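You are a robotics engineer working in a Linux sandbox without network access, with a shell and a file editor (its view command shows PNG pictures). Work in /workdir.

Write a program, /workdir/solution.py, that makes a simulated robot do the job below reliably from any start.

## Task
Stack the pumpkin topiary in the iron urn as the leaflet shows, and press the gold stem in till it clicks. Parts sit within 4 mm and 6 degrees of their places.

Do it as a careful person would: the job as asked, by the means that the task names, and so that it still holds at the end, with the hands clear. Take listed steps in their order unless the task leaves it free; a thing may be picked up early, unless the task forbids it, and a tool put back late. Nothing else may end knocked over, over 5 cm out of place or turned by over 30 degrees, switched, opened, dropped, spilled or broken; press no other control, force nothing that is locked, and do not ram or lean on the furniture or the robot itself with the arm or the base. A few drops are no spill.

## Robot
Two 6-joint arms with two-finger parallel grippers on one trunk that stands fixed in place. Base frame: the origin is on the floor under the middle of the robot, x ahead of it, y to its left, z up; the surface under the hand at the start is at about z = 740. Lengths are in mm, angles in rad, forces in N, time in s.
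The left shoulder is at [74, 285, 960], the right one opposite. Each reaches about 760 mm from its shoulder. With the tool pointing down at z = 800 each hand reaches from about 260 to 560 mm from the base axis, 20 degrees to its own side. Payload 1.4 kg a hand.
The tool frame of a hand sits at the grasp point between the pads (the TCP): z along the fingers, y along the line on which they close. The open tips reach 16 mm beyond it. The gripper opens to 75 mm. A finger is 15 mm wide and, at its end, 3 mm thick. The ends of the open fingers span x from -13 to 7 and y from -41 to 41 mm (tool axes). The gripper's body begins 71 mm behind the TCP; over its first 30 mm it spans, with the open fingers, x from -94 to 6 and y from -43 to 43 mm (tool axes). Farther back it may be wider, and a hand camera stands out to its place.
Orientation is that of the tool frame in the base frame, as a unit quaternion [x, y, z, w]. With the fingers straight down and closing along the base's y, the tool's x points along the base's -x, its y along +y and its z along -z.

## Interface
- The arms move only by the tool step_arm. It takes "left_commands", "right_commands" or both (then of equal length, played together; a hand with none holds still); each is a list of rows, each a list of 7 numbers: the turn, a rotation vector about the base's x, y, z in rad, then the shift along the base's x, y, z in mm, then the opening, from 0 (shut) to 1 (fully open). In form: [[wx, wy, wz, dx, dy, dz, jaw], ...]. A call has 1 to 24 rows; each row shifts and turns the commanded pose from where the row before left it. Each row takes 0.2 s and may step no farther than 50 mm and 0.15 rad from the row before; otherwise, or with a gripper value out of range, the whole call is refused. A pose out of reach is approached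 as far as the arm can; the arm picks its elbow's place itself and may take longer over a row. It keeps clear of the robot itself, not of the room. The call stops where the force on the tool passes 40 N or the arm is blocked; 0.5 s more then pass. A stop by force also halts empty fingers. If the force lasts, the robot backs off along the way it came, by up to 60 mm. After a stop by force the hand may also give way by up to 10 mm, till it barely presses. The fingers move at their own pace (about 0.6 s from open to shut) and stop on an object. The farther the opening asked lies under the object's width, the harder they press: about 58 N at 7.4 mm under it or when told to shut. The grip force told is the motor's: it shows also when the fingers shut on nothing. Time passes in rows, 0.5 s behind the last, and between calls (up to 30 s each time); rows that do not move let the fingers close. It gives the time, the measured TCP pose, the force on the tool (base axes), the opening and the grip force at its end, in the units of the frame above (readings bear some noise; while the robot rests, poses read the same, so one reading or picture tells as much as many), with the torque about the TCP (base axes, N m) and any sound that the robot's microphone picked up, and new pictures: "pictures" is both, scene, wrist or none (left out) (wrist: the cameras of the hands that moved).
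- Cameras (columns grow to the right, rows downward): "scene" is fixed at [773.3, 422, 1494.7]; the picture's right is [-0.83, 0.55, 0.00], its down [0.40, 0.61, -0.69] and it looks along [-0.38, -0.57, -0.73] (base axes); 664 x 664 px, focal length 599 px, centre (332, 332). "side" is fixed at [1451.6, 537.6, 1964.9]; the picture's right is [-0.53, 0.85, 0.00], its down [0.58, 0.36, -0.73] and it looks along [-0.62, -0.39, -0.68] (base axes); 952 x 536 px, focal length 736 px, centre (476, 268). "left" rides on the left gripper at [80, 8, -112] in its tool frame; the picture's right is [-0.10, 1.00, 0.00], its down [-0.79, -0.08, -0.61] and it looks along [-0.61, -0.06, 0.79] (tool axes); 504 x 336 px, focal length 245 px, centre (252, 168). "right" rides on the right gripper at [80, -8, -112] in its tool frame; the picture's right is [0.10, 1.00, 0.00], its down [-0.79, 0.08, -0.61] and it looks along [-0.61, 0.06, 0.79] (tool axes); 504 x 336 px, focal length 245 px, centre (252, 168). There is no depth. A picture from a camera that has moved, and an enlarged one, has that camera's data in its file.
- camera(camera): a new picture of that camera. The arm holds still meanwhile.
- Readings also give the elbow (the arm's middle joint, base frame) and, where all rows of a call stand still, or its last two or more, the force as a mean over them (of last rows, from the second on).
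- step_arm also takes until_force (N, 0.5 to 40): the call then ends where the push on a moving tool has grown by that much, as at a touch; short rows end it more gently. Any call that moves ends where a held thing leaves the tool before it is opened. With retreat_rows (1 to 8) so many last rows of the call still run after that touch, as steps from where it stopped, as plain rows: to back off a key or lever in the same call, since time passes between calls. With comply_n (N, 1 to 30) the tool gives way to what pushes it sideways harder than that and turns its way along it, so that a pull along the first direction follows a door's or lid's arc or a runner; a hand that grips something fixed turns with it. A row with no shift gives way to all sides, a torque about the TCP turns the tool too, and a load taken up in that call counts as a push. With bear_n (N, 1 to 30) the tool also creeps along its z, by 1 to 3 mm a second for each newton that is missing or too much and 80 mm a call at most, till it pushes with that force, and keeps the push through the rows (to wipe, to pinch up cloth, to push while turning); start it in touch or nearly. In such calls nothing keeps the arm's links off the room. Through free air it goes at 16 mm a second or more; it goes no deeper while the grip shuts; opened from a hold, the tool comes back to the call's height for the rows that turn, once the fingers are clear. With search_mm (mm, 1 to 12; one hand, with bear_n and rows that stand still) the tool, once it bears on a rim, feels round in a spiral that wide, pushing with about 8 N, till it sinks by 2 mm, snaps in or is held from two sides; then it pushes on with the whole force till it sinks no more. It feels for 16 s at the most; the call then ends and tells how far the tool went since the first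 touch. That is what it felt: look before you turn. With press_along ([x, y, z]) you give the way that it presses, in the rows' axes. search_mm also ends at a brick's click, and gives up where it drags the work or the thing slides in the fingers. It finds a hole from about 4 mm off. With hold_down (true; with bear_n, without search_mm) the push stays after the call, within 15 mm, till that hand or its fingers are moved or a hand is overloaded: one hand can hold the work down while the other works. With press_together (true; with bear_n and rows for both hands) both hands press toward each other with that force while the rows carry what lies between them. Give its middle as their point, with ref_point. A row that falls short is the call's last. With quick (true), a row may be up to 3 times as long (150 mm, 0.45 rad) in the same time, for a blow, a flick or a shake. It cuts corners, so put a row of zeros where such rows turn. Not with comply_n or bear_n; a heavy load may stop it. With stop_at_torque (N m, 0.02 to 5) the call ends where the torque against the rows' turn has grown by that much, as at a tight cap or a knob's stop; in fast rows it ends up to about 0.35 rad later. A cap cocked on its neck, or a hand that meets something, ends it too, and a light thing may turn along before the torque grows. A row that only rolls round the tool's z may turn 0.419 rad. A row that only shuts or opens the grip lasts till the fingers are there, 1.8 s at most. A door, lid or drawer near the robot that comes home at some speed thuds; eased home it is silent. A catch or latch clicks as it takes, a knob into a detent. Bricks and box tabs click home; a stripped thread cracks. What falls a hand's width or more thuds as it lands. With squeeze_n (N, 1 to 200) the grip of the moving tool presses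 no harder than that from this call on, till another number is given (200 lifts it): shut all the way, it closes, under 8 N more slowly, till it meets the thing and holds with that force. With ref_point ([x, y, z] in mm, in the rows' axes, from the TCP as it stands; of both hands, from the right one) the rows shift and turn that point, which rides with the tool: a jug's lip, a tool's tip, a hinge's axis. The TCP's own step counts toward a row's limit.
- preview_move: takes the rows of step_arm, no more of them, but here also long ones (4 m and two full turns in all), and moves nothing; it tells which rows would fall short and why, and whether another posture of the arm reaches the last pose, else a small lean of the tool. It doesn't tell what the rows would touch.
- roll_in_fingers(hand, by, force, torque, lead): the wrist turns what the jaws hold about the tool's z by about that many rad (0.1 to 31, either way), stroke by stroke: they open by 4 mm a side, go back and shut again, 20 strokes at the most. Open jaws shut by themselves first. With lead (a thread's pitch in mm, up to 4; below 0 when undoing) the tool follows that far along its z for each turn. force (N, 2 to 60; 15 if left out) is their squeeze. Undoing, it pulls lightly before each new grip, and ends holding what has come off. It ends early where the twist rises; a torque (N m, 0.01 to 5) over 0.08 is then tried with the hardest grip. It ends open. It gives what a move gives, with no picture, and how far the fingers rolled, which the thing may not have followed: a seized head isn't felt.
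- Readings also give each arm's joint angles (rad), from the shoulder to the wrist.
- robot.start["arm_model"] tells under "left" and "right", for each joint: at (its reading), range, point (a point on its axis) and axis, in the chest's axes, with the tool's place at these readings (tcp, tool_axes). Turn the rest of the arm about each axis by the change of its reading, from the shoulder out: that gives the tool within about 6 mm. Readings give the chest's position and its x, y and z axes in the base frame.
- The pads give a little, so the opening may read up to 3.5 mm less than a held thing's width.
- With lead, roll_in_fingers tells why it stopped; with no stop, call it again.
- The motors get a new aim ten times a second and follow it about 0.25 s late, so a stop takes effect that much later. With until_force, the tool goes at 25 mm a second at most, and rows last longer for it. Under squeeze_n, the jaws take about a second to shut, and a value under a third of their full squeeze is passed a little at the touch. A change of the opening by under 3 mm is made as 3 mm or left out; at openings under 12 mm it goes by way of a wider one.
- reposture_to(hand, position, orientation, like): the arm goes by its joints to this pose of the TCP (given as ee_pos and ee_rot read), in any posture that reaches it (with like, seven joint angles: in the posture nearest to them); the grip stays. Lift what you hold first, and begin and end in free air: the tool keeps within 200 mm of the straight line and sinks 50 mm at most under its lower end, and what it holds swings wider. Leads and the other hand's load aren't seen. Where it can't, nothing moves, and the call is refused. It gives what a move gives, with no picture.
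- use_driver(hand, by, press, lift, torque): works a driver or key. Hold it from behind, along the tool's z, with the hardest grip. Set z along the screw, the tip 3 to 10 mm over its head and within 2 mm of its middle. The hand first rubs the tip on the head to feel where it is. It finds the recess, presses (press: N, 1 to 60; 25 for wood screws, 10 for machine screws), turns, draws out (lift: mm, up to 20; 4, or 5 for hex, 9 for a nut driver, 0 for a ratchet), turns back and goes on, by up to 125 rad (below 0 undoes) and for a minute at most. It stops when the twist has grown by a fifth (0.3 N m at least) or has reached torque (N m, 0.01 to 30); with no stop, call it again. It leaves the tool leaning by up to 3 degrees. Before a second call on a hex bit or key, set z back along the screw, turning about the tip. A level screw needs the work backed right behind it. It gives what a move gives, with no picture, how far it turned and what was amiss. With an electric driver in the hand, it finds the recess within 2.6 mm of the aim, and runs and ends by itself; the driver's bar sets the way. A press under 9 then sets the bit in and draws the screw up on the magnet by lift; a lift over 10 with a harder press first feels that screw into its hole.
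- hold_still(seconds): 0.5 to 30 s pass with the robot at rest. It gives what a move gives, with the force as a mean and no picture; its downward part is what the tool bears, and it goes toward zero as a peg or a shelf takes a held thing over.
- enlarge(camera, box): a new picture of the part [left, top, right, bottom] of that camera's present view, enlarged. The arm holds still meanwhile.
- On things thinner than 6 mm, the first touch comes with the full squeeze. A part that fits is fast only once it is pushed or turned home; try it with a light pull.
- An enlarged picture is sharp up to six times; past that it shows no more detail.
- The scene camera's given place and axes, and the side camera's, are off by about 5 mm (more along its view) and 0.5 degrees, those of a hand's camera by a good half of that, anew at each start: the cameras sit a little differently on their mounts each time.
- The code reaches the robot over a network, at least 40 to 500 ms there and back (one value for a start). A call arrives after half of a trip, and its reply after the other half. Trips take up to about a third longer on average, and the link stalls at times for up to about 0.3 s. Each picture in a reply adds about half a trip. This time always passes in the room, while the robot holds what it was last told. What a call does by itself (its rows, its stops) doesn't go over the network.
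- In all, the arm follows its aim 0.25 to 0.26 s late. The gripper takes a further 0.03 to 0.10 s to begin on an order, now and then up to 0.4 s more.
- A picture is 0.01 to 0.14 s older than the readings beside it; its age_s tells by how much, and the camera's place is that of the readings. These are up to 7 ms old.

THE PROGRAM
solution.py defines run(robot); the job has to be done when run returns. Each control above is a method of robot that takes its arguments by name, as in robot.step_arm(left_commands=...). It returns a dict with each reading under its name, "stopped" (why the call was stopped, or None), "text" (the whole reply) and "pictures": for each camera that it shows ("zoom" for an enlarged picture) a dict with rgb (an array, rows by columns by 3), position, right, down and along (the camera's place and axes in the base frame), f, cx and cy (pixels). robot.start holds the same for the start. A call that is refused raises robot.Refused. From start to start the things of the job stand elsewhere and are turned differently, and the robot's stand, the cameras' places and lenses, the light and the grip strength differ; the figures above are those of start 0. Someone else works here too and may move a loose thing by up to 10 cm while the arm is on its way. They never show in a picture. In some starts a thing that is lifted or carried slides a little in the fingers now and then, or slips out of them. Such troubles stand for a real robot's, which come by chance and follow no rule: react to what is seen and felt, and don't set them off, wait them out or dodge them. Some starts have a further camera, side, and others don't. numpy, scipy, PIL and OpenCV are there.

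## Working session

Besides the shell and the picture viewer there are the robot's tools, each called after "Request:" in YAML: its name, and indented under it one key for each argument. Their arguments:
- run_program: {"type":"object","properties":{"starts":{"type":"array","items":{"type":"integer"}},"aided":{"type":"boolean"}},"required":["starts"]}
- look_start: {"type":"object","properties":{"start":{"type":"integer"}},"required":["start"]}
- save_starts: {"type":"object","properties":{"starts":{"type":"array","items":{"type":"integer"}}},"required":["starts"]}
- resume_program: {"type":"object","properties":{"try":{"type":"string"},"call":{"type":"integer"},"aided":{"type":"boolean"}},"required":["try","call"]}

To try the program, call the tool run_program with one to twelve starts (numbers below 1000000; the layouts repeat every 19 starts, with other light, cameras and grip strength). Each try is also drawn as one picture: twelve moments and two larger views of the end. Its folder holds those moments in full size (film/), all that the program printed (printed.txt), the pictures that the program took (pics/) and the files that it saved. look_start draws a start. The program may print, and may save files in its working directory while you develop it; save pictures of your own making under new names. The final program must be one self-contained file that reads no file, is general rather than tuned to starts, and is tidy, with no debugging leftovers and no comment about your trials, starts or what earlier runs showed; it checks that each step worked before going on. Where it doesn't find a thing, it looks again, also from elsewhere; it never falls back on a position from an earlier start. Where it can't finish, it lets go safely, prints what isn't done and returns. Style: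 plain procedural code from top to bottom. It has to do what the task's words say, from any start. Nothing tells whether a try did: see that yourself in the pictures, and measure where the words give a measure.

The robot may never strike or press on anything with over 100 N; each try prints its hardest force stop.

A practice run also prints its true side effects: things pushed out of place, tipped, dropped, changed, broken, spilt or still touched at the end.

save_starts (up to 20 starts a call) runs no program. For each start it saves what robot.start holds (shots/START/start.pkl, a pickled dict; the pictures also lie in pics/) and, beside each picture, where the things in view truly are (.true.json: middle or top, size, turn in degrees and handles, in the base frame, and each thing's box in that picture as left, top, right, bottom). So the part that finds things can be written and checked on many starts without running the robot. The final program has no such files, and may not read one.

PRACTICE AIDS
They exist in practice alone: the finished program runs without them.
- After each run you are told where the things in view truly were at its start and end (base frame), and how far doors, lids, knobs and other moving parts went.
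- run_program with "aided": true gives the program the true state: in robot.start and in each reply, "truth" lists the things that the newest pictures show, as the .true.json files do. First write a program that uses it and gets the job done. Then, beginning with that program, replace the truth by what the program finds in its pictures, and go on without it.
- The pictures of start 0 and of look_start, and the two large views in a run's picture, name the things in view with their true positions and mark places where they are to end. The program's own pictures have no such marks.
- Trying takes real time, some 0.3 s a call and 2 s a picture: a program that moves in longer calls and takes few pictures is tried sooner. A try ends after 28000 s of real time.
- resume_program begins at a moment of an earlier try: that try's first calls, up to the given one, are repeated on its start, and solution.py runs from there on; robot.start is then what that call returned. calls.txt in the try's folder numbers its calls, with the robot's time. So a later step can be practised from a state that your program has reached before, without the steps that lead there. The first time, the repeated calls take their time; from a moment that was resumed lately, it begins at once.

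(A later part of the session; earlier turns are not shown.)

```bash
cd /workdir && cat parts/5_find.py parts/6_plan.py
```

```text
# ---------------------------------------------------------------- finding things

SYMMETRY = {"urn": 90 * DEG, "collar": 60 * DEG, "pumpkin": 36 * DEG, "holder": 180 * DEG,
            "rest": 0, "dowel": 0, "stem": 180 * DEG}


def kind(name):
    return name.split()[-1]


def attitudes(name):
    """The ways a thing rests on a table at the origin, and the turn after which each repeats."""
    if kind(name) == "stem":
        return [(shift(0, 11 * side, 9.6) @ spin(X, side * 105.5 * DEG) @ spin(Z, side * 30 * DEG),
                 360 * DEG) for side in (1, -1)]
    if kind(name) == "dowel":
        return [(shift(0, 23.5, 4.9) @ spin(X, 90 * DEG), 180 * DEG)]
    return [(np.eye(4), SYMMETRY[kind(name)])]


def resting_poses(name):
    """Poses near enough to any way that the thing may rest, and the doubt about each."""
    small = kind(name) in ("stem", "dowel")
    rests = [spin(Z, yaw) @ attitude for attitude, period in attitudes(name)
             for yaw in np.arange(0, max(period - 0.01, 0.01), (20 if small else 12) * DEG)]
    if small:
        return rests, doubt(15, 5, 12, 10) if name in DOWELS else doubt(15, 0.7, 6, 10)
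    return rests, doubt(15, 0.15, 0.15, 8 if len(rests) > 1 else 0.1)


def propped_poses(name):
    """The same for a thing that has fallen so that it leans on another one."""
    toward = np.arange(0, 360, 60) * DEG
    tilts = shift(0, 0, 7) @ spin(Z, toward) @ spin(Y, 18 * DEG) @ spin(Z, -toward)
    return [tilt @ rest for rest in resting_poses(name)[0] for tilt in tilts], doubt(15, 4, 10, 12)


def candidates(picture, name):
    """Places on the table where the picture shows a patch of the thing's colour and size."""
    into, colour = inv(where(picture["camera"])), tint(picture, paint_of(name)).copy()
    for other in found():
        points = carry(into @ where(other), MESHES[other]["points"])
        if points[:, 2].min() > 20 and (other != "urn" or paint_of(name) == "green"):
            hull = cv2.convexHull(project(picture, points).astype(np.int32))
            cv2.fillConvexPoly(colour, hull, 0)
            cv2.polylines(colour, [hull], True, 0, 3)
    radius, height = {"urn": (40, 95), "collar": (45, 3), "pumpkin": (28, 25), "holder": (50, 18),
                      "rest": (20, 12), "dowel": (13, 5), "stem": (13, 7)}[kind(name)]
    xs, ys = np.arange(100, 900, 2.5), np.arange(-750, 750, 2.5)
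    spots = np.c_[(*grid(xs, ys), np.full(len(xs) * len(ys), TABLE + height))]
    plan = sample(colour, project(picture, carry(into, spots)).reshape(len(xs), len(ys), 2))
    score = (cv2.GaussianBlur(plan, (0, 0), 0.55 * radius / 2.5)
             - cv2.GaussianBlur(plan, (0, 0), 1.2 * radius / 2.5))
    peaks = (score == cv2.dilate(score, np.ones((15, 15)))) & (score > max(0.1, score.max() / 3))
    return spots[peaks.ravel()][np.argsort(-score[peaks])[:3 if radius > 15 else 8]]


def seek(picture, name, ways=resting_poses):
    """Find a thing anew in a whole picture, checking each candidate on an enlarged one."""
    camera = picture["camera"]
    poses.pop(name, None)
    rests, deviations = ways(name)
    needed = {"holder": 0.8, "rest": 0.7, "dowel": 0.65, "stem": 0.58}.get(kind(name), 0.5)
    for x, y, _ in candidates(picture, name):
        guesses = [shift(x, y, TABLE) @ rest for rest in rests]
        points = np.vstack([carry(guess, MESHES[name]["points"][::3]) for guess in guesses])
        box = box_around(camera, points, 25)
        if box is not None:
            close = snapshot(camera, box)
            assume(name, guesses[0], None, deviations)
            fit = best_fit(close, name, guesses, np.zeros(6), scenery(camera))
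            if (fit and fit["support"] > needed and fit["colour"] > 0.35 and fit["share"] > 0.55
                    and fit["surprise"] < 30):
                accept(close, name, fit)
                return True
            del poses[name]
    return False


def leaflet_places():
    x, y, turn = grid(np.arange(300, 1000, 15), np.arange(-700, 700, 20), np.arange(-45, 46, 5))
    return shift(x, y, TABLE) @ spin(Z, np.arctan2(y, x) / 2 + (turn - 90) * DEG)


def leaflet_evidence(picture, places):
    """How well the picture shows a white board, with table around its foot, at each place."""
    across, up = grid(np.linspace(-195, 195, 7), (12, 60, 150, 260))
    board = carry(LEAFLET_FACE, np.c_[across, 0 * up, up])
    around = np.r_[np.c_[np.linspace(-195, 195, 7), np.full(7, -18), np.zeros(7)],
                   carry(LEAFLET_FACE, [(x, 0, z) for x in (-230, 230) for z in (5, 40, 80, 120)])]
    white, blue = tint(picture, "white"), tint(picture, "table")
    frames, evidence = (inv(where(picture["camera"])) @ places).astype(np.float32), 0
    for points, votes in ((board, 0.5 * white - 2 * blue), (around, blue - white)):
        pixels = project(picture, carry(frames, points.astype(np.float32)))
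        u, v = np.moveaxis(np.clip(pixels, 0, picture["size"] - 1).astype(int), -1, 0)
        evidence = evidence + (cv2.blur(votes, (3, 3))[v, u] * in_view(picture, pixels)).sum(1)
    return evidence


# ---------------------------------------------------------------- room to move

FINGER_BALLS = 30
random = np.random.default_rng(0)


def extent(name):
    """A thing's greatest radius, and the heights of its foot and its top."""
    points = MESHES[name]["points"]
    return norm(points[:, :2], axis=1).max(), points[:, 2].min(), points[:, 2].max()


def prism(frame, bottom, top, radius=0.0, half_x=0.0, half_y=0.0):
    """An upright box with rounded sides: a cylinder, or a plain box."""
    half_z = (top - bottom) / 2
    return inv(frame @ shift(0, 0, bottom + half_z)), (half_x, half_y, half_z, radius)


def bulk(name):
    frame, (radius, foot, top) = where(name), extent(name)
    if name == "leaflet":
        return [prism(frame @ LEAFLET_FACE, -5, 310, 10, 210, 0),
                prism(frame @ shift(0, 135, 0), 0, 140, 10, 210, 65)]
    return {"urn": [prism(frame, 0, top, 50), prism(frame, 0, 15, 0, 42, 42)],
            "collar": [prism(frame, 0, 2.8, radius), prism(frame, 0, top, 18.2)],
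            "pumpkin": [prism(frame, 0, top, 0.8 * radius), prism(frame, 0, 0.85 * top, radius)],
            "holder": [prism(frame, 0, top, 0, 80, 25)],
            "stem": [prism(frame @ shift(2, 0, 0), foot, top, 10, 2)],
            }.get(kind(name), [prism(frame, foot, top, radius)])


def distances(points, prisms):
    """How far each point is from the nearest of the prisms."""
    points = points.astype(np.float32)
    nearest = np.full(points.shape[:-1], 999, np.float32)
    for frame, (half_x, half_y, half_z, radius) in prisms:
        x, y, z = np.moveaxis(np.abs(carry(frame.astype(np.float32), points)), -1, 0)
        out = np.hypot(np.maximum(x - half_x, 0), np.maximum(y - half_y, 0)) - radius
        nearest = np.minimum(nearest, np.hypot(np.maximum(out, 0), np.maximum(z - half_z, 0)))
    return nearest


def held(hand):
    return next((name for name in found() if parents[name] == TOOL[hand]), None)


def obstacles(*ignored):
    """What an arm has to avoid, as prisms and as balls (x, y, z, radius): the things alone."""
    prisms = [piece for name in found() if name not in ignored for piece in bulk(name)]
    return prisms, np.zeros((0, 4))


def claim(hand, joints):
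    """The balls that an arm claims in one or more postures."""
    balls = arm_balls(hand, FULL_OPENING)
    balls = balls[(balls[:, 4] > 10) | (balls[:, 3] > 10)]
    centres = balls_at(hand, joints, balls).reshape(-1, 3)
    return np.c_[centres, np.resize(balls[:, 4] + 20, len(centres))]


def surroundings(hand, ignored=None, ahead=()):
    """The things and the other arm, where it is and in the postures that it has ahead."""
    postures = np.array([read_joints(OTHER[hand]), *ahead])
    return obstacles(ignored, held(hand))[0], claim(OTHER[hand], postures)


def load_balls(hand):
    """Balls that cover what the hand holds."""
    name = held(hand)
    if name is None:
        return np.zeros((0, 5))
    radius, foot, top = extent(name)
    if kind(name) == "collar":
        angle = np.arange(12) * 30 * DEG
        centres, size = np.c_[np.cos(angle), np.sin(angle), 0 * angle] * (radius - 6) + (0, 0, 3), 6
    elif kind(name) == "pumpkin":
        centres, size = [(0, 0, top / 2)], radius
    else:
        size = min(radius, 10)
        centres = [(0, 0, z) for z in np.linspace(foot + size / 2, top - size / 2, 4)]
    return np.array([(6, *centre, size) for centre in carry(poses[name], centres)])


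def clearances(hand, joints, balls, around):
    """For a stack of postures: each ball's centre, and its room to all but the table."""
    prisms, others, sizes = around[0], around[1][:, :3], around[1][:, 3]
    centres, outer = balls_at(hand, joints, balls), balls[:, 0] >= 3
    room = distances(centres, prisms)
    squares = (centres ** 2).sum(-1)[..., None] + (others ** 2).sum(-1) - 2 * centres @ others.T
    room = np.minimum(room, (np.sqrt(np.abs(squares)) - sizes).min(-1, initial=999))
    # The robot keeps clear of itself by its readings, as if the fingers were wide open.
    stand = [prism(PLATFORM, -30, 30, 0, 120, 430), prism(shift(-40), 870, 1600, 35)]
    column = [prism(shoulder(hand), -90, 40, 48)]
    links = shoulder(hand) @ link_frames(joints)
    opened = np.r_[arm_balls(hand, FULL_OPENING)[:FINGER_BALLS], balls[FINGER_BALLS:]]
    frames = links[:, balls[:, 0].astype(int)]
    as_read = (frames[..., :3, :3] @ opened[:, 1:4, None])[..., 0] + frames[..., :3, 3]
    as_true = carry(shoulder(hand) @ inv(poses[hand + " base"]), centres)
    for points in (as_read, as_true):
        room = np.minimum(room, distances(points, stand) - 4)
        upper_arm = distances(carry(inv(links[:, 1]), points), [prism(shift(), 0, UPPER_ARM, 40)])
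        own = np.minimum(distances(points, column), upper_arm)
        room = np.where(outer, np.minimum(room, own), room)
    return centres, room - balls[:, 4]


def find_path(hand, goal, direct):
    """Postures from the present one to the goal with room between them, or None."""
    start, around = read_joints(hand), surroundings(hand)
    balls = np.r_[arm_balls(hand, now[hand + "_opening"]), load_balls(hand)]

    def room_at(joints):
        centres, room = clearances(hand, joints, balls, around)
        return centres, np.minimum(room, centres[..., 2] - balls[:, 4] - TABLE)

    ends, end_room = room_at(np.array([start, goal]))

    def roomy(joints):
        """Near the two ends the arm may be about as close to things as it is there."""
        centres, room = room_at(joints)
        away = norm(centres - ends[:, None], axis=-1)
        allowed = np.minimum(0.8 * end_room[:, None], 15) - 2 + 0.08 * away
        return (room > np.minimum(allowed.min(0), 22)).all(1)

    def length(a, b):
        return np.abs(b - a) @ (450, 450, 350, 200, 170, 110)

    def free(a, b):
        return roomy(np.linspace(a, b, int(length(a, b) / 22) + 2)).all()

    if direct and free(start, goal):
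        return [start, goal]
    vias = start + random.beta(0.5, 0.5, (1500, 1)) * (goal - start)
    scatter = random.normal((0, -0.2, 0, 0, 0, 0), 0.4, (1500, 6))
    vias += scatter * random.uniform(0.15, 1.3, (1500, 1))
    vias = vias[(spare(vias) > 0.03) & (vias[:, 2] > 0.75)]
    vias = vias[roomy(vias)][:300]
    trees = [[start]], [[goal]]
    vias = vias[np.argsort(length(start, vias) + length(vias, goal))]
    for count, via in enumerate(np.r_[vias[:180:3], vias]):
        joins = []
        for tree in trees:
            branches = sorted(tree[1:], key=lambda path: length(path[-1], via))
            near = tree[:1] + (branches[:2] if count > 60 else [])
            joins.append(next((path + [via] for path in near if free(path[-1], via)), None))
            tree += [joins[-1]] * bool(joins[-1])
        if all(joins):
            path, short = joins[0] + joins[1][-2::-1], [0]
            while short[-1] < len(path) - 1:
                last, skips = short[-1], range(len(path) - 1, short[-1] + 1, -1)
                short.append(next((i for i in skips if i - last < len(path) - 1
                                   and free(path[last], path[i])), last + 1))
            return [path[i] for i in short]
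    return None


def strain(joints):
    """The cost of a posture: near a joint's limit, swung aside, stretched or with a bent wrist."""
    margins = np.minimum(joints - JOINT_LOW, JOINT_HIGH - joints)
    cost = (np.clip(1 - margins / 0.35, 0, None) ** 2).sum(-1)
    cost += joints ** 2 @ (0.15, 0, 0, 0, 0.3, 0.1)
    cost += np.minimum(joints[..., 2:3] - (1.3, 0.8), 0) ** 2 @ (0.4, 10)
    return np.where(spare(joints) > 0.03, cost, np.inf)


def cheapest(costs, count):
    return np.argsort(costs)[:min(count, np.isfinite(costs).sum())]


def viewpoints(hand, target, keep_off, ahead):
    """High postures on the arm's own side, best first, from which its camera sees the target."""
    spots = random.uniform((170, 60, 980), (520, 650, 1280), (5000, 3)) * (1, SIDE[hand], 1)
    ray = target - spots
    frames = (shift(*spots.T) @ spin(Z, np.arctan2(ray[:, 1], ray[:, 0]))
              @ spin(Y, np.arctan2(norm(ray[:, :2], axis=1), ray[:, 2]))
              @ spin(Z, np.pi / 2 + random.uniform(-1.2, 1.2, len(ray))) @ spin(X, -19 * DEG))
    joints = joints_for(hand, frames @ inv(poses[hand]))
    balls = np.r_[arm_balls(hand, FULL_OPENING), load_balls(hand)]
    aside = np.minimum(-SIDE[hand] * ray[:, 1] - 300, SIDE[hand] * spots[:, 1] - 260)
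    costs = strain(joints) + norm(ray, axis=1) / 400 + spots[:, 2] / 500
    costs += np.maximum(-aside, 0) / 100
    joints = joints[cheapest(costs, 900)]
    if len(joints):
        centres, room = clearances(hand, joints, balls, surroundings(hand, None, ahead))
        apart = norm(centres[..., :2] - target[:2], axis=-1) - balls[:, 4]
        joints = joints[(room.min(1) > 36) & (apart.min(1) > keep_off)
                        & ((centres[..., 2] - balls[:, 4]).min(1) > TABLE + 130)]
    return joints


# ---------------------------------------------------------------- choosing grasps

def grip_width(name):
    return {"dowel": 9.8, "collar": 36.0, "stem": 13.0}.get(kind(name), 2 * extent(name)[0])


def lying_dowel(name):
    return name in DOWELS and parents[name] is None


def open_width(name):
    margin = 12 if kind(name) == "stem" else 9 if lying_dowel(name) else 18
    return min(FULL_OPENING, grip_width(name) + margin)


def hover_height(name):
    return 0.5 * extent(name)[2] + 33 if kind(name) == "pumpkin" else 40.0


def grasps(hand, name):
    """Tool poses in the thing's frame that pinch it across its axis, each with a cost."""
    slopes, cants, depths = np.arange(-44, 60, 2), [0], [10.0]
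    if kind(name) == "pumpkin":
        slopes, cants, depths = np.arange(-60, 95, 6), [-26, -14, 0, 14, 26], [5.0]
    elif kind(name) != "collar":
        slopes, depths = np.arange(-150, 155, 5), [8.5, 11, 13.5]
    rises = [-10.5, 0, 4] if kind(name) == "stem" else [0, 7] if lying_dowel(name) else [0]
    azimuth, slope, cant, depth, rise = grid(np.arange(0, 360, 9) * DEG, slopes * DEG,
                                             np.array(cants) * DEG, depths, rises)
    height = {"dowel": 32 + rise, "stem": 12.5 + rise, "pumpkin": extent(name)[2] / 2 + 1,
              "collar": 4.4 + 5.5 * np.cos(slope) + 6 * np.abs(np.sin(slope))}[kind(name)]
    tools = (shift(0, 0, height) @ spin(Z, azimuth) @ spin(X, cant) @ spin(Y, -slope) @ DOWN
             @ shift(-0.5, 0, -depth))
    liked = 70 * DEG if kind(name) == "stem" else 27 * DEG
    costs = (slope - liked) ** 2 + 12 * cant ** 2 + 0.15 * (depth - depths[0]) + 0.05 * rise
    if kind(name) == "stem":
        # Either the pads keep clear of the flange or, just to move the stem, they take it by that.
        pad = np.linspace([(6.6, 0, 15), (0, 0, 15), (-6.8, 0, 14)],
                          [(6.6, 0, -12), (-11, 0, -12), (-29, 0, -12)], 10).reshape(-1, 3)
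        room = distances(carry(tools, pad), [prism(shift(), -11, 3.5, 9.7)]).min(1)
        by_neck = np.where(room > 0.5, 2 * np.clip(1 - room / 2.5, 0, 1) ** 2, np.inf)
        costs += np.where(rise < 0, 5.5, by_neck)
    for grasp in now["failed"].get((hand, name), ()):
        costs += 0.5 * np.exp(-((tools - grasp)[:, :3, :3] ** 2).sum((1, 2)) / 0.4)
    return tools, costs


def way_out(tools, height):
    """Where open fingers withdraw to: up, and back along the tool."""
    return shift(0, 0, 0.6 * height) @ tools @ shift(0, 0, -0.6 * height)


def draw_for(name):
    """How far to slide the holder out by its middle dowel: by the robot's platform none lifts."""
    if name != "middle dowel" or "dowel holder" not in poses or parents[name] != "dowel holder":
        return 0
    holder, others = where("dowel holder"), obstacles("dowel holder", *DOWELS)[0]
    nearest = carry(holder, [(hole, 0, 0) for hole in HOLES.values()])[:, X].min()
    rim = carry(holder, np.c_[(*grid(np.linspace(-80, 80, 9), (-25, 25), 10),)])
    return next((draw for draw in np.arange(min(202 - nearest, 30), 6, -4)
                 if distances(rim + (draw, 0, 0), others).min() > 5), 0)


def pick_stations(name, tools):
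    """The grasp, a pose straight over it, and the one where the hand arrives and leaves."""
    height, draw = hover_height(name), draw_for(name)
    top = way_out(tools, height) if kind(name) == "dowel" else shift(0, 0, height) @ tools
    stations = [tools, shift(0, 0, 0.5 * height) @ tools, top]
    return stations + [shift(draw) @ station for station in stations if draw]


def place_stations(name, tools, entry):
    return [tools, shift(0, 0, entry + 14) @ tools, way_out(tools, hover_height(name))]


def station_costs(hand, name, stations, around=None):
    """The cost of bringing the hand to each row of stations; room counts if `around` is given."""
    balls, postures = arm_balls(hand, open_width(name)), []
    body = balls[(balls[:, 0] == 6) & (balls[:, 4] > 10)]
    lowest = (stations[0][:, Z] @ np.c_[body[:, 1:4], np.ones(len(body))].T - body[:, 4]).min(1)
    closing = np.abs(stations[0][:, Z, Y])
    cost = np.where((closing > 0.45) | (stations[0][:, Z, Z] > 0.4) | (lowest < TABLE), np.inf, 0)
    if kind(name) in ("dowel", "stem"):
        cost += 25 * closing ** 2
    for tools in stations:
        usable = np.isfinite(cost)
        postures.append(np.zeros((len(cost), 6)))
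        postures[-1][usable] = joints_for(hand, tools[usable])
        cost[usable] += strain(postures[-1][usable]) / len(stations)
    for joints in postures if around else ():
        usable = np.isfinite(cost)
        if usable.any():
            centres, room = clearances(hand, joints[usable], balls, around)
            over_table = centres[..., 2] - balls[:, 4] - TABLE
            # A fingertip that touches the table at first rises again as the fingers shut.
            over_table[:, :FINGER_BALLS] += 4 * closing[usable, None]
            wide = np.minimum(room, over_table)[:, FINGER_BALLS:].min(1)
            fine = room[:, :FINGER_BALLS].min(1)
            tight = np.clip(1 - wide / 25, 0, 1) ** 2 + np.maximum(1 - fine / 6, 0) ** 2
            # A dowel that has rolled against something can't be had without brushing that.
            room[:, :FINGER_BALLS] += 2 * lying_dowel(name)
            blocked = np.minimum(room, over_table).min(1) < 0.4
            cost[usable] += np.where(blocked, np.inf, tight)
    return cost


def has_room(hand, name, tool):
    """Whether a planned grasp is still free, now that the thing has been seen from nearby."""
    balls = arm_balls(hand, open_width(name))
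    return clearances(hand, joints_for(hand, tool)[None], balls, obstacles(name))[1].min() > -2.5


def placing_costs(hand, name, tools, seats, entry, around):
    """For each grasp: the cost of putting the thing at the best of the seats, and that seat."""
    frames, penalties = seats
    rough = [station_costs(hand, name, place_stations(name, frame @ tools, entry))
             for frame in frames]
    tried = np.argsort(rough + penalties[:, None], 0)[:max(1, 2000 // len(tools))]
    stations = place_stations(name, (frames[tried] @ tools).reshape(-1, 4, 4), entry)
    costs = station_costs(hand, name, stations, around).reshape(tried.shape) + penalties[tried]
    return costs.min(0), frames[tried[costs.argmin(0), np.arange(len(tools))]]


def picking_costs(hand, name, start, tools, costs, around, count):
    """The grasps' costs with that of the pick added; only the likeliest are checked for room."""
    rough = costs + station_costs(hand, name, pick_stations(name, start @ tools))
    usable, total = cheapest(rough, count), np.full(len(costs), np.inf)
    if len(usable):
        stations = pick_stations(name, start @ tools[usable])
        total[usable] = costs[usable] + station_costs(hand, name, stations, around)
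    return total


def seats_at(name, frame, lax=False):
    """The poses that the leaflet allows at a place, and if lax slightly worse ones; with costs."""
    yaws = np.arange(0, 359 * DEG, SYMMETRY[kind(name)] or 20 * DEG)
    exact = frame @ spin(Z, yaws)
    if not lax:
        return exact, np.zeros(len(exact))
    yaw, toward = grid(yaws, np.arange(0, 360, 45) * DEG)
    tilted = frame @ spin(Z, toward) @ spin(Y, 3 * DEG) @ spin(Z, yaw - toward)
    turned = frame @ spin(Z, np.arange(7, 360, 15) * DEG)
    costs = np.repeat([0, 2, 6], [len(exact), len(tilted), len(turned)])
    return np.r_[exact, tilted, turned], costs


def free_spots(name, count):
    """Poses at which the thing could rest on a free part of the table, among the others."""
    spots = random.uniform(now["area"].min_bound, now["area"].max_bound, (30 * count, 2))
    inside = (np.c_[spots, np.ones(len(spots))] @ now["area"].equations.T < 0).all(1)
    spots = np.c_[spots, np.full(len(spots), TABLE + 10)][inside]
    spots = spots[distances(spots, obstacles(name)[0]) > max(extent(name)[0], 25) + 20][:count]
    rests = [attitude for attitude, _ in attitudes(name)]
    if kind(name) == "stem" and parents[name] is None:
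        rests.append(shift(*-poses[name][:2, 3], -TABLE) @ poses[name])
    yaw, roll = random.uniform(0, 2 * np.pi, (2, len(spots)))
    return (shift(spots[:, 0], spots[:, 1], TABLE) @ spin(Z, yaw)
            @ random.choice(rests, len(spots))
            @ spin(Z, roll * (kind(name) == "dowel")))


def best_transfer(name, seats, entry):
    """The best single grasp that takes the thing to a seat, as (cost, hand, grasp, None)."""
    plans, around = [(np.inf, None, None, None)], obstacles(name)
    for hand in SIDE:
        tools, costs = grasps(hand, name)
        picking = picking_costs(hand, name, where(name), tools, costs, around, 1500)
        usable = cheapest(picking, 900)
        if len(usable):
            placing = placing_costs(hand, name, tools[usable], seats, entry, around)[0]
            total = picking[usable] + placing
            plans.append((total.min(), hand, tools[usable[total.argmin()]], None))
    return min(plans, key=lambda plan: plan[0])


def best_detour(name, seats, entry):
    """The best way to lay the thing down for a better grasp, as (cost, hand, grasp, spot)."""
    spots, around = free_spots(name, 200), obstacles(name)
    onward, plans = np.full(len(spots), np.inf), [(np.inf, None, None, None)]
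    for hand in SIDE:
        tools, costs = grasps(hand, name)
        costs = costs + placing_costs(hand, name, tools, seats, entry, around)[0]
        tools, costs = tools[np.isfinite(costs)], costs[np.isfinite(costs)]
        for i, spot in enumerate(spots):
            picking = picking_costs(hand, name, spot, tools, costs, around, 40)
            onward[i] = picking.min(initial=onward[i])
    for hand in SIDE:
        tools, costs = grasps(hand, name)
        picking = picking_costs(hand, name, where(name), tools, 0.3 * costs, around, 1500)
        usable = cheapest(picking, 150)
        for i in cheapest(onward, 80 if len(usable) else 0):
            there = (spots[i:i + 1], np.zeros(1))
            total = picking[usable] + placing_costs(hand, name, tools[usable], there, 16, around)[0]
            cost = onward[i] + total.min() / 2 + 0.8
            plans.append((cost, hand, tools[usable[total.argmin()]], spots[i]))
    return min(plans, key=lambda plan: plan[0])


def best_plan(name, place, entry):
    """The next move that brings the thing toward its place; if there is none, at infinite cost."""
    plans = []
    for planner, lax, enough in ((best_transfer, False, 2.5), (best_detour, False, 4),
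                                 (best_transfer, True, 9), (best_detour, True, np.inf)):
        plans.append(planner(name, seats_at(name, place, lax), entry))
        if min(plan[0] for plan in plans) < enough:
            break
    return min(plans, key=lambda plan: plan[0])
```

```bash
cd /workdir && cat parts/7_move.py; cat dev/hooks.py dev/rp.py dev/sum.py dev/lg.sh dev/reg.py; ls dev runs
```

```text
# ---------------------------------------------------------------- moving

STILL = np.zeros(6)


def send(hand, steps, pace=48.0, **options):
    """Move the commanded pose by these steps; False if the arm was stopped or fell short."""
    if not np.isfinite(steps).all():
        return False
    rows = []
    for step in steps:
        count = int(max(norm(step[:3]) / pace, norm(step[3:]) / min(0.145, pace / 180))) + 1
        row = np.r_[step[3:] / count, step[:3] / count, now[hand + " jaw"] / FULL_OPENING]
        rows += [row.tolist()] * count
    for first in range(0, len(rows), 24):
        commands = {hand + "_commands": rows[first:first + 24]}
        try:
            reply = take_readings(now["robot"].step_arm(**commands, **options))
        except now["robot"].Refused:
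            return False
        if reply["stopped"] or "out of reach" in reply["text"]:
            return False
    return True


def set_jaw(hand, opening, **options):
    if abs(opening - now[hand + " jaw"]) > 1 or options:
        now[hand + " jaw"] = opening
        send(hand, [STILL] * 4, **options)


def travel(hand, goal):
    """Bring the arm to a posture along a free path, starting and stopping gently."""
    for direct in (True, False, False):
        path = find_path(hand, goal, direct)
        if path is None:
            continue
        tools = [read_pose(hand)]
        for start, end in zip(path, path[1:]):
            probe = link_frames(np.linspace(start, end, 9))[:, 6]
            steps = np.array([gap(a, b) for a, b in zip(probe, probe[1:])])
            rows = 8 * (norm(steps.reshape(-1, 2, 3), axis=2) / (26, 0.09)).max()
            share = (1 - np.cos(np.linspace(0, np.pi, int(rows) + 3)[1:, None])) / 2
            tools += list(shoulder(hand) @ link_frames(start + share * (end - start))[:, 6])
        if send(hand, [gap(a, b) for a, b in zip(tools, tools[1:])] + [STILL]):
            return True
        if now["stopped"]:
            break
    return False


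def step_to(hand, tool):
    """The step from the arm's reading to where the tool truly stands at this pose."""
    joints = joints_for(hand, tool)
    if not np.isfinite(joints).all():
        return np.full(6, np.nan)
    return gap(read_pose(hand), shoulder(hand) @ link_frames(joints)[6])


def overdone(hand, pushed, limit):
    """Whether the command is farther ahead of the tool than friction in the joints explains."""
    return norm(pushed[:3]) > (limit if norm(now[hand + "_ft_force"]) < 6 else 11)


def ease_off(hand, pushed):
    """Take back a push, all but what the joints' friction holds."""
    if norm(pushed[:3]) > 9:
        send(hand, [-pushed * (1 - 3 / norm(pushed[:3]))], pace=8)


def reach(hand, tool, tolerance=0.7):
    """Move the tool straight to a pose nearby, and make up for friction and sag.

    The joints stick and slip, so the longer this takes, the less exact it has to be.
    """
    pushed = np.zeros(6)
    for count in range(15):
        step = step_to(hand, tool)
        miss = norm(step[:3] * (1, 1, 0.6))
        if max(miss, norm(step[3:]) / DEG) < tolerance + 0.15 * max(count - 3, 0):
            return True
        if count == 14 or (count and overdone(hand, pushed + step, 26)):
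            break
        pushed += step * bool(count)
        if not send(hand, [step] if count else [step, STILL], pace=9):
            return False
    if pushed[:3] @ step[:3] > 0.7 * norm(pushed[:3]):
        ease_off(hand, pushed)
    return miss < 2 + tolerance


def holding(hand):
    """Whether the fingers stand apart by about the width of what they took."""
    name, opening = held(hand), now[hand + "_opening"]
    return name is not None and 0.6 * grip_width(name) < opening < grip_width(name) + 7


def tool_for(name, frame, height=0.0):
    """Where the tool has to be for the thing that it holds to stand this high over a pose."""
    return shift(0, 0, height) @ frame @ inv(poses[name])


def height_over(name, seat):
    return where(name)[Z, 3] - seat[Z, 3]


def lower(hand, name, seat, entry):
    """Let a held thing down onto its seat, till it is there or rests on something."""
    pushed = np.zeros(6)
    for _ in range(40):
        height = height_over(name, seat)
        if height < 0.9 or overdone(hand, pushed, 17) or not holding(hand):
            break
        entered = height < entry - 3
        stride = np.clip(height - 0.3, 1.5, 5.0 if entered or height > entry + 7 else 2.0)
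        aside = step_to(hand, tool_for(name, seat, height)) * (0.6 if entered else 1.0)
        step = aside + step_to(hand, shift(0, 0, -stride) @ where(TOOL[hand]))
        before = read_pose(hand)
        if not send(hand, [step / 2] * 2):
            return
        pushed += step - gap(before, read_pose(hand))
    ease_off(hand, pushed)


def press(hand, name, seat):
    """Give a held thing ever firmer pushes straight down, till it clicks.

    The joints are soft, so each is commanded past its reading by just what its load bends it.
    """
    for newtons in (13, 17, 21, 26):
        if now["clicked"] or not holding(hand) or not -6 < height_over(name, seat) < 5:
            return
        joints = read_joints(hand)
        links = link_frames(joints)
        arms = carry(links[6], [poses[name][:3, 3]]) - links[:6, :3, 3]
        bend = -newtons * np.cross(joint_axes(links), arms)[:, Z] / JOINT_STIFFNESS
        swell = np.minimum(np.r_[0:11, 11:-1:-1], 10)[:, None] / 10
        tools = link_frames(joints + swell * bend)[:, 6]
        if not send(hand, [gap(a, b) for a, b in zip(tools, tools[1:])]):
            return


def let_go(hand, name, parent):
    """Open the fingers and withdraw them from a thing, which now belongs to its parent."""
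    hand_over(name, parent)
    set_jaw(hand, open_width(name))
    reach(hand, way_out(where(TOOL[hand]), hover_height(name)), 3)


# ================= development hooks =================
import pickle, time, functools, traceback
np.set_printoptions(precision=2, suppress=True, linewidth=220)
OUT = open('out.txt', 'w'); STATES = []; DEPTH = [0]; CALLS = [0]; TRUTH = {}
def say(*a): print('%6.1f' % now.get('time', 0), '  ' * DEPTH[0], *a, file=OUT, flush=True)
def brief(x):
    if isinstance(x, np.ndarray):
        if x.shape == (4, 4): return 'P%s/%.0f/%.0f' % (x[:3, 3].round(1), np.degrees(lean(x)), np.degrees(heading(x)))
        return str(x) if x.size < 8 else 'arr%s' % (x.shape,)
    if isinstance(x, (tuple, list)): return '(' + ', '.join(brief(y) for y in x[:10]) + ')'
    if isinstance(x, set): return '{' + ','.join(sorted(n[:3] + n.split()[-1][:1] for n in x)) + '}'
    if isinstance(x, dict): return x.get('camera') or ' '.join('%s%s:%s' % (k[:3], k.split()[-1][:1], v) for k, v in x.items())[:80]
    if isinstance(x, float): return '%.2f' % x
    return getattr(x, '__name__', str(x))
def trace(fn, enter=False, extra=None, skip=lambda r: False):
    f = globals()[fn]
    def g(*a, **k):
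        if enter: say('>', fn, *[brief(x) for x in a]); DEPTH[0] += 1
        t = time.process_time()
        try: r = f(*a, **k)
        finally: DEPTH[0] -= enter
        if not skip(r): say('<' if enter else '-', fn, *([] if enter else [brief(x) for x in a]), '=', brief(r), extra(*a) if extra else '', '[%.1fs]' % (time.process_time() - t) if time.process_time() - t > 2 else '')
        return r
    globals()[fn] = g
TN = {'iron topiary urn': 'urn', 'red leaf collar': 'red collar', 'yellow leaf collar': 'yellow collar', 'brown leaf collar': 'brown collar', 'large orange stacking pumpkin': 'orange pumpkin', 'medium white stacking pumpkin': 'white pumpkin', 'small green stacking pumpkin': 'green pumpkin', 'topiary leaflet': 'leaflet'}
def middle(n):
    P = MESHES[n]['points']; c = (P.min(0) + P.max(0)) / 2 if kind(n) != 'stem' else np.array([2, 0, 13.3])
    return carry(where(n), [c])[0]
def err(n):
    if n not in found(): return '--'
    T = now.get('truth') or []; T = T['things'] if isinstance(T, dict) else T
    ts = [t for t in T if TN.get(t['name'], t['name']) == ('dowel' if n in DOWELS else n)]
    if not ts: return ''
    t = min(ts, key=lambda t: norm(t['centre'] - middle(n)))
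    return 'e%s t%d/%d' % ((middle(n) - t['centre']).round(1), np.degrees(lean(where(n))), t['tilt'])
_take = take_readings
def take_readings(reply):
    CALLS[0] += 1
    odd = [l for l in reply['text'].split('\n') if not l.startswith(('left_', 'right_', 'chest', 'time', 'left joints', 'right joints', 'truth')) and 'pictures' not in reply or False]
    odd = [l for l in reply['text'].split('\n') if any(w in l for w in ('reach', 'stop', 'sound', 'click', 'thud', 'hear', 'left the')) and not l.startswith('stops so')]
    if odd or reply.get('stopped'): say('!!', CALLS[0], reply.get('stopped'), odd)
    return _take(reply)
_snap = snapshot
def snapshot(camera, box=None):
    p = _snap(camera, box)
    STATES.append(dict(call=CALLS[0], camera=camera, f=p['f'], centre=p['centre'], now={k: v for k, v in now.items() if k not in ('robot', 'pictures', 'text', 'area')}, poses={k: v.copy() for k, v in poses.items()}, parents=dict(parents), errors={k: v.copy() for k, v in errors.items()}, lenses={k: dict(v) for k, v in lenses.items()}, cov=covariance[np.triu_indices(len(covariance))].copy()))
    if 'area' in now: STATES[-1]['area_pts'] = now['area'].points
    say('pic', CALLS[0], camera, box); return p
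_fit = fit_outline; FITS = []
def fit_outline(*a):
    r = _fit(*a)
    if r: FITS.append(r)
    return r
_sight = sight
def sight(picture, name, *a, **k):
    FITS.clear(); r = _sight(picture, name, *a, **k)
    if FITS:
        f = max(FITS, key=lambda f: f['support'])
        say('    ', 'ok ' if r else 'NO ', name, '+' * (len(FITS) > 1), 'sup %.2f col %.2f sur %.1f sh %.2f' % (f['support'], f['colour'], f['surprise'], f['share']), err(name) if name in MESHES else '')
    return r
def hinfo(hand, *a): return 'tcp %s F %s open %.1f' % (where(TOOL[hand])[:3, 3].round(1), now[hand + '_ft_force'], now[hand + '_opening'])
for fn in ('survey', 'add_part', 'pick', 'insert', 'line_up', 'lay_down', 'put_aside', 'find_again', 'search_around', 'recover'): trace(fn, True)
for fn in ('best_transfer', 'best_detour', 'seek', 'watch', 'holding', 'has_room'): trace(fn, skip=lambda r, fn=fn: fn in ('holding', 'has_room') and r)
for fn in (): trace(fn)
trace('misfit', extra=lambda n, h: brief(relative(n, 'urn')[0]) + ' ' + err(n))
trace('cross_check'); trace('centre', True); trace('centre_top', True)
trace('travel', extra=hinfo); trace('find_path', skip=lambda r: r is not None and len(r) == 2)
trace('reach', extra=lambda h, t, *a: 'miss %s' % (gap(where(TOOL[h]), t) * [1, 1, 1, 57, 57, 57]).round(1))
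SEAT = []
def off(): return ' off %s' % (gap(SEAT[1], where(SEAT[0])) * [1, 1, 1, 57, 57, 57]).round(1)
_lower = lower
def lower(h, n, s, *a, **k):
    SEAT[:] = n, s
    return _lower(h, n, s, *a, **k)
trace('lower', True, extra=lambda h, n, s, *a: off()); trace('press', True, extra=lambda h, n, s, *a: off()); trace('find_stack', True); trace('find_in_holder', True)
trace('set_jaw', extra=hinfo)
_send = send
def send(hand, steps, **k):
    r = _send(hand, steps, **k)
    if any(f.name in ('lower', 'press') for f in traceback.extract_stack()[-3:]): say(' step', (sum(steps) * [1, 1, 1, 57, 57, 57]).round(1), 'F', now[hand + '_ft_force'], off())
    return r
_run = run
def run(robot):
    if int(abs(robot.start['left_ee_pos'][0]) * 10) % 2: robot.start['pictures'].pop('side', None); say('NOSIDE')
    try: _run(robot)
    except Exception: say(traceback.format_exc()); print(traceback.format_exc()[-600:])
    finally:
        say('errors', {k: np.degrees(v).round(1) for k, v in errors.items()}, 'cpu', time.process_time())
        with open('states.pkl', 'wb') as f: pickle.dump(STATES, f)
"""replay helper: from rp import *; R=Run('010_start2'); p=R.load(748)"""
import sys,pickle,glob,json,numpy as np,cv2
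from PIL import Image
np.set_printoptions(precision=2, suppress=True, linewidth=200)
src="\n\n".join(open(f).read() for f in sorted(glob.glob('/workdir/parts/[0-9]_*.py')))
exec(compile(src,'sol','exec'))
sys.path.insert(0,'/workdir/dev')
from vw import mont
class Fake:
    def camera(s,camera): return {"text":"","pictures":{camera:s.shot}}
    def enlarge(s,camera,box): return {"text":"","pictures":{"zoom":s.shot}}
class Run:
    def __init__(s,run):
        s.run=run; s.S={st['call']:st for st in pickle.load(open(f'/workdir/runs/{run}/states.pkl','rb'))}
    def restore(s,call):
        st=s.S[call]
        for t,k in ((poses,'poses'),(parents,'parents'),(errors,'errors'),(lenses,'lenses')):
            t.clear(); t.update({a:(b.copy() if hasattr(b,'copy') else b) for a,b in st[k].items()})
        covariance[:]=0; covariance[np.triu_indices(len(covariance))]=st['cov']; covariance[:]+=np.triu(covariance,1).T
        now.clear(); now.update(st['now'])
        if len(found())>5: now['area']=ConvexHull([where(n)[:2,3] for n in found()]) if 'area_pts' not in st else ConvexHull(st['area_pts'])
    def pic(s,call,restore=True):
        st=s.S[call]
        if restore: s.restore(call)
        else: take_readings({"text":""}|{k:v for k,v in st['now'].items() if k.startswith(('left_','right_','time','truth'))})
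        f=sorted([x for x in glob.glob(f'/workdir/runs/{s.run}/pics/*.png') if '/000_' not in x],key=lambda x:int(x.split('/')[-1].split('_')[0]))[sorted(s.S).index(call)]
        rgb=np.array(Image.open(f).convert('RGB')); r=Fake(); r.shot=dict(rgb=rgb,f=st['f'],cx=st['centre'][0],cy=st['centre'][1]); now['robot']=r
        p=snapshot(st['camera']); p['rgb']=rgb; return p
def draw(p,names=None,k=1):
    im=cv2.resize(p['rgb'],None,fx=k,fy=k,interpolation=cv2.INTER_CUBIC); b=scenery(p['camera'])
    for n in names or found():
        e=relative(n,p['camera'])[0]; l=outline(p,n,e,b)
        if l:
            for u,v in project(p,carry(e,l['points']))*k: cv2.circle(im,(int(u),int(v)),0,(0,255,255),-1)
    return im
TN = {'iron topiary urn': 'urn', 'red leaf collar': 'red collar', 'yellow leaf collar': 'yellow collar', 'brown leaf collar': 'brown collar', 'large orange stacking pumpkin': 'orange pumpkin', 'medium white stacking pumpkin': 'white pumpkin', 'small green stacking pumpkin': 'green pumpkin', 'topiary leaflet': 'leaflet'}
def middle(n):
    P = MESHES[n]['points']; c = (P.min(0) + P.max(0)) / 2 if kind(n) != 'stem' else np.array([2, 0, 13.3])
    return carry(where(n), [c])[0]
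def err(n):
    T = now.get('truth') or []; T = T['things'] if isinstance(T, dict) else T
    ts = [t for t in T if TN.get(t['name'], t['name']) == ('dowel' if n in DOWELS else n)]
    if not ts or n not in found(): return ''
    t = min(ts, key=lambda t: norm(t['centre'] - middle(n)))
    return 'e%s t%d/%d' % ((middle(n) - t['centre']).round(1), np.degrees(lean(where(n))), t['tilt'])
VERB=[True]
_bf=best_fit
def best_fit(p,name,g,slack,b):
    f=_bf(p,name,g,slack,b)
    if f and VERB[0] in (True,name): print('     fit',name,'slack' if slack.any() else 'tight','sup %.2f col %.2f sur %.1f sh %.2f'%(f['support'],f['colour'],f['surprise'],f['share']))
    return f
import re,glob,sys
for f in sorted(glob.glob('/workdir/runs/%s*/out.txt'%sys.argv[1])):
    o=[];last=''
    for l in open(f):
        w=l.split()
        if not w: continue
        t=w[0].split('.')[0]
        if '> add_part' in l: o.append('\n  '*0+'|'+w[3][:3])
        elif re.search(r'< (pick|insert|lay_down|find_again|find_stack|add_part) = False',l): o.append('%s!%s'%(w[2],t))
        elif '< line_up = None' in l: o.append('line!'+t)
        elif re.search(r'> (lay_down|put_aside|find_again|find_stack)',l): o.append(w[2]+'@'+t)
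        elif '> lower' in l:
            if last=='lower': o.append('again@'+t)
            last='lower'
        elif '< insert' in l or '< lay_down' in l: last=''
        elif 'DROPPING' in l: o.append('DROP@'+t)
        elif '!!' in l and 'snap' not in l: o.append('<%s@%s>'%('reach' if 'out of reach' in l else 'blocked' if 'blocked' in l else 'thud' if 'thud' in l else l[20:70].strip(),t))
        elif '- misfit' in l and float(re.search(r'= (\S+)',l)[1])>0.6: o.append('misfit%s@%s'%(re.search(r'= (\S+)',l)[1],t))
        elif '- holding' in l and o and not o[-1].startswith('lost'): o.append('lost@'+t)
        elif 'Traceback' in l: o.append('CRASH')
        if '< insert' in l or '< lay_down' in l: last=''
    s=' '.join(o); print(f.split('/')[3][4:],s[:int(sys.argv[2]) if len(sys.argv)>2 else 420])
#!/bin/bash
# usage: lg.sh run from to [pattern to drop]
awk -v a=${2:-0} -v b=${3:-99999} '$1+0>=a && $1+0<=b' /workdir/runs/$1/out.txt | grep -vE "${4:- ok  | pic |find_path|watch|best_transfer.*dowel}" | sed 's/  */ /g; s/ pumpkin//g; s/ collar//g' | cut -c1-${5:-175}
"""replay each picture from its recorded state; count accepted sightings and their error against the urn-relative truth"""
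import os; os.environ['OMP_NUM_THREADS']=os.environ['OPENBLAS_NUM_THREADS']='1'
import sys
exec(open('/workdir/dev/rp.py').read().replace('/workdir/parts',sys.argv[1])); VERB[0]=None
import time,collections
def e3(n):
    T = now.get('truth') or []; T = T['things'] if isinstance(T, dict) else T
    ts = [t for t in T if TN.get(t['name'], t['name']) == ('dowel' if n in DOWELS else n)]
    return min((middle(n)-t['centre'] for t in ts),key=norm) if ts else None
C=collections.Counter();E=collections.defaultdict(list);t0=time.process_time()
for run in sys.argv[2:]:
    R=Run(run)
    for c in sorted(R.S):
        if 'area_pts' not in R.S[c]: continue
        p=R.pic(c); ref=e3('urn') if 'urn' in poses else None
        for n in sight_all(p):
            k=kind(n)+('H' if parents[n] in TOOL.values() else 'S' if parents[n] else 'T');C[k]+=1
            e=e3(n); ref=e3('urn') if 'urn' in poses else None
            if e is not None and ref is not None and parents[n] not in (None,'dowel holder'): E[k].append(norm(e-ref))
print('%.0fs'%(time.process_time()-t0),' '.join('%s %d'%(k,C[k])+('(%.1f/%.1f)'%tuple(np.percentile(E[k],[50,97])) if E[k] else '') for k in sorted(C)))
dev:
P.json
ST.pkl
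a1.py
a2.py
a3.py
a4.py
am.py
anom.py
auto.py
c1.py
col.pkl
drop.py
ed.py
f1.py
f2.py
f3.py
f4.py
fr2.py
fr3.py
fric.py
g1.py
g2.py
g3.py
g4.py
geo.py
hooks.py
lg.sh
lib.py
ls.py
ls2.py
m.py
mks.sh
mkx.sh
moved.py
o1.txt
o2.txt
o4.txt
o8.txt
p1.py
p2.py
ps.py
r1.py
r2.py
r3.py
r4.py
reg.py
rp.py
s1.py
s2.py
sf.py
shape.py
show.py
sk.py
slid.py
slides.py
st_006_start4.pkl
st_006_start8.pkl
stations.py
stem.sh
sum.py
t1.py
t2.py
t3.py
t4.py
t5.py
t6.py
vw.py
xp.py
xq.py
xr.py
xs.py

runs:
002_start13
005_start4
006_start4
006_start8
007_start4
008_start4
009_start0
010_start2
010_start7
011_start2
011_start7
011_start9
012_start1
012_start12
012_start2
012_start5
012_start7
012_start8
013_start0
013_start1
013_start10
013_start11
013_start14
013_start18
013_start3
013_start4
013_start6
013_start8
014_start38
014_start40
014_start41
014_start43
014_start44
014_start47
014_start48
014_start49
014_start51
014_start53
014_start54
014_start55
015_start55
016_start55
017_start55
018_start55
019_start38
020_start57
020_start58
020_start60
020_start61
020_start63
020_start66
020_start67
020_start68
020_start71
020_start72
020_start73
020_start74
021_start57
022_start71
023_start71
024_start71
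025_start76
025_start77
025_start78
025_start79
025_start81
025_start83
025_start84
025_start86
025_start88
025_start89
025_start93
025_start94
026_start83
027_start83
028_start86
029_start94
030_start84
031_start94
032_start84
033_start100
033_start102
033_start104
033_start106
033_start107
033_start109
033_start110
033_start111
033_start113
033_start95
033_start97
033_start99
```

```bash
cd /workdir && python dev/sum.py 033 600; awk '$1+0>=0' runs/033_start97/out.txt | grep -n "pic 43[0-9]\|pic 44[0-9]\|pic 45[0-9]"
```

```text
start100 |mid |red |ora find_again@185 pick!185 DROP@215 <thud@215> lost@222 line!222 lost@222 insert!222 put_aside@222 lost@222 find_again@230 |sec DROP@310 |yel |whi |thi |bro |gre |gol find_again@690 pick!690 misfit0.63@792 misfit0.65@792
start102 |mid |red |ora DROP@212 lost@218 line!218 lost@218 insert!218 put_aside@218 lost@218 find_again@225 |sec DROP@324 <thud@324> lost@331 line!331 lost@331 insert!331 put_aside@331 lost@331 find_again@338 lay_down@387 |yel |whi |thi |bro |gre misfit0.65@815 |gol pick!824 again@910 misfit0.86@927
start104 |mid |red |ora find_again@195 pick!195 |sec |yel |whi |thi |bro |gre |gol lay_down@737
start106 |mid |red |ora |sec |yel |whi |thi |bro |gre |gol lay_down@586 DROP@586 <thud@586> lay_down!590 put_aside@590 lost@590 find_again@598 lay_down@624
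start107 |mid |red |ora |sec |yel |whi |thi |bro |gre DROP@488 lost@493 pick!493 put_aside@493 lost@493 find_again@500 DROP@516 lost@521 line!521 lost@521 insert!521 put_aside@521 lost@521 find_again@528 |gol
start109 |mid DROP@57 <thud@57> lost@63 line!63 lost@63 insert!63 put_aside@63 lost@63 find_again@71 |red find_again@161 line!161 find_again@171 line!171 find_again@180 line!180 find_again@189 line!189 find_again@200 line!200 insert!200 put_aside@200 lay_down@204 DROP@204 lay_down!209 lost@209 find_again@214 find_again!214 add_part!343
start110 |mid |red |ora DROP@218 lost@224 line!224 lost@224 insert!224 put_aside@224 lost@224 find_again@230 again@313 |sec |yel DROP@452 lost@457 line!457 lost@457 insert!457 put_aside@457 lost@457 find_again@467 |whi |thi |bro |gre |gol lay_down@881
start111 |mid DROP@53 lost@59 line!59 lost@59 insert!59 put_aside@59 lost@59 find_again@66 find_again!66 add_part!179
start113 |mid |red |ora |sec DROP@239 lost@243 pick!243 put_aside@243 lost@243 find_again@254 find_again@266 find_again!266 pick!266 find_again@281 find_again!281 find_again@315 find_again!315 pick!315 find_again@324 find_again!324 add_part!465
start95 |mid pick!43 pick!58 |red DROP@147 lost@154 line!154 lost@154 insert!154 put_aside@154 lost@154 find_again@162 find_again!162 |ora |sec pick!330 |yel |whi |thi |bro |gre |gol
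start97 |mid |red find_again@102 pick!102 |ora DROP@185 <thud@185> lost@192 line!192 lost@192 insert!192 put_aside@192 lost@192 find_again@200 |sec |yel |whi |thi |bro DROP@542 <thud@542> lost@549 line!549 lost@549 insert!549 put_aside@549 lost@549 find_again@557 again@641 again@676 again@703 again@727 insert!742 put_aside@742 lay_down@743 find_again@774 pick!774 |gre |gol
start99 |mid again@98 |red |ora |sec |yel |whi DROP@359 lost@364 pick!364 put_aside@364 lost@364 find_again@373 |thi |bro |gre |gol lay_down@641 DROP@641 lay_down!645 put_aside@645 lost@645 find_again@654 lay_down@676 misfit0.86@767
950: 588.0        pic 434 left [131, 41, 358, 193]
956: 588.0        pic 435 right [192, 56, 294, 124]
960: 588.0        pic 436 scene [311, 109, 422, 220]
969: 592.5        pic 439 left [131, 39, 360, 191]
975: 592.5        pic 440 right [191, 56, 293, 124]
979: 592.5        pic 441 scene [310, 108, 420, 219]
985: 592.5        pic 442 side [523, 136, 681, 225]
993: 596.3        pic 444 left [142, 49, 355, 191]
999: 596.3        pic 445 right [199, 56, 291, 118]
1003: 596.3        pic 446 scene [310, 112, 421, 223]
1009: 596.3        pic 447 side [522, 140, 680, 229]
1017: 600.7        pic 450 left [142, 45, 360, 191]
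1023: 600.7        pic 451 right [198, 56, 291, 119]
1027: 600.7        pic 452 scene [309, 112, 420, 223]
1033: 600.7        pic 453 side [522, 140, 681, 229]
```

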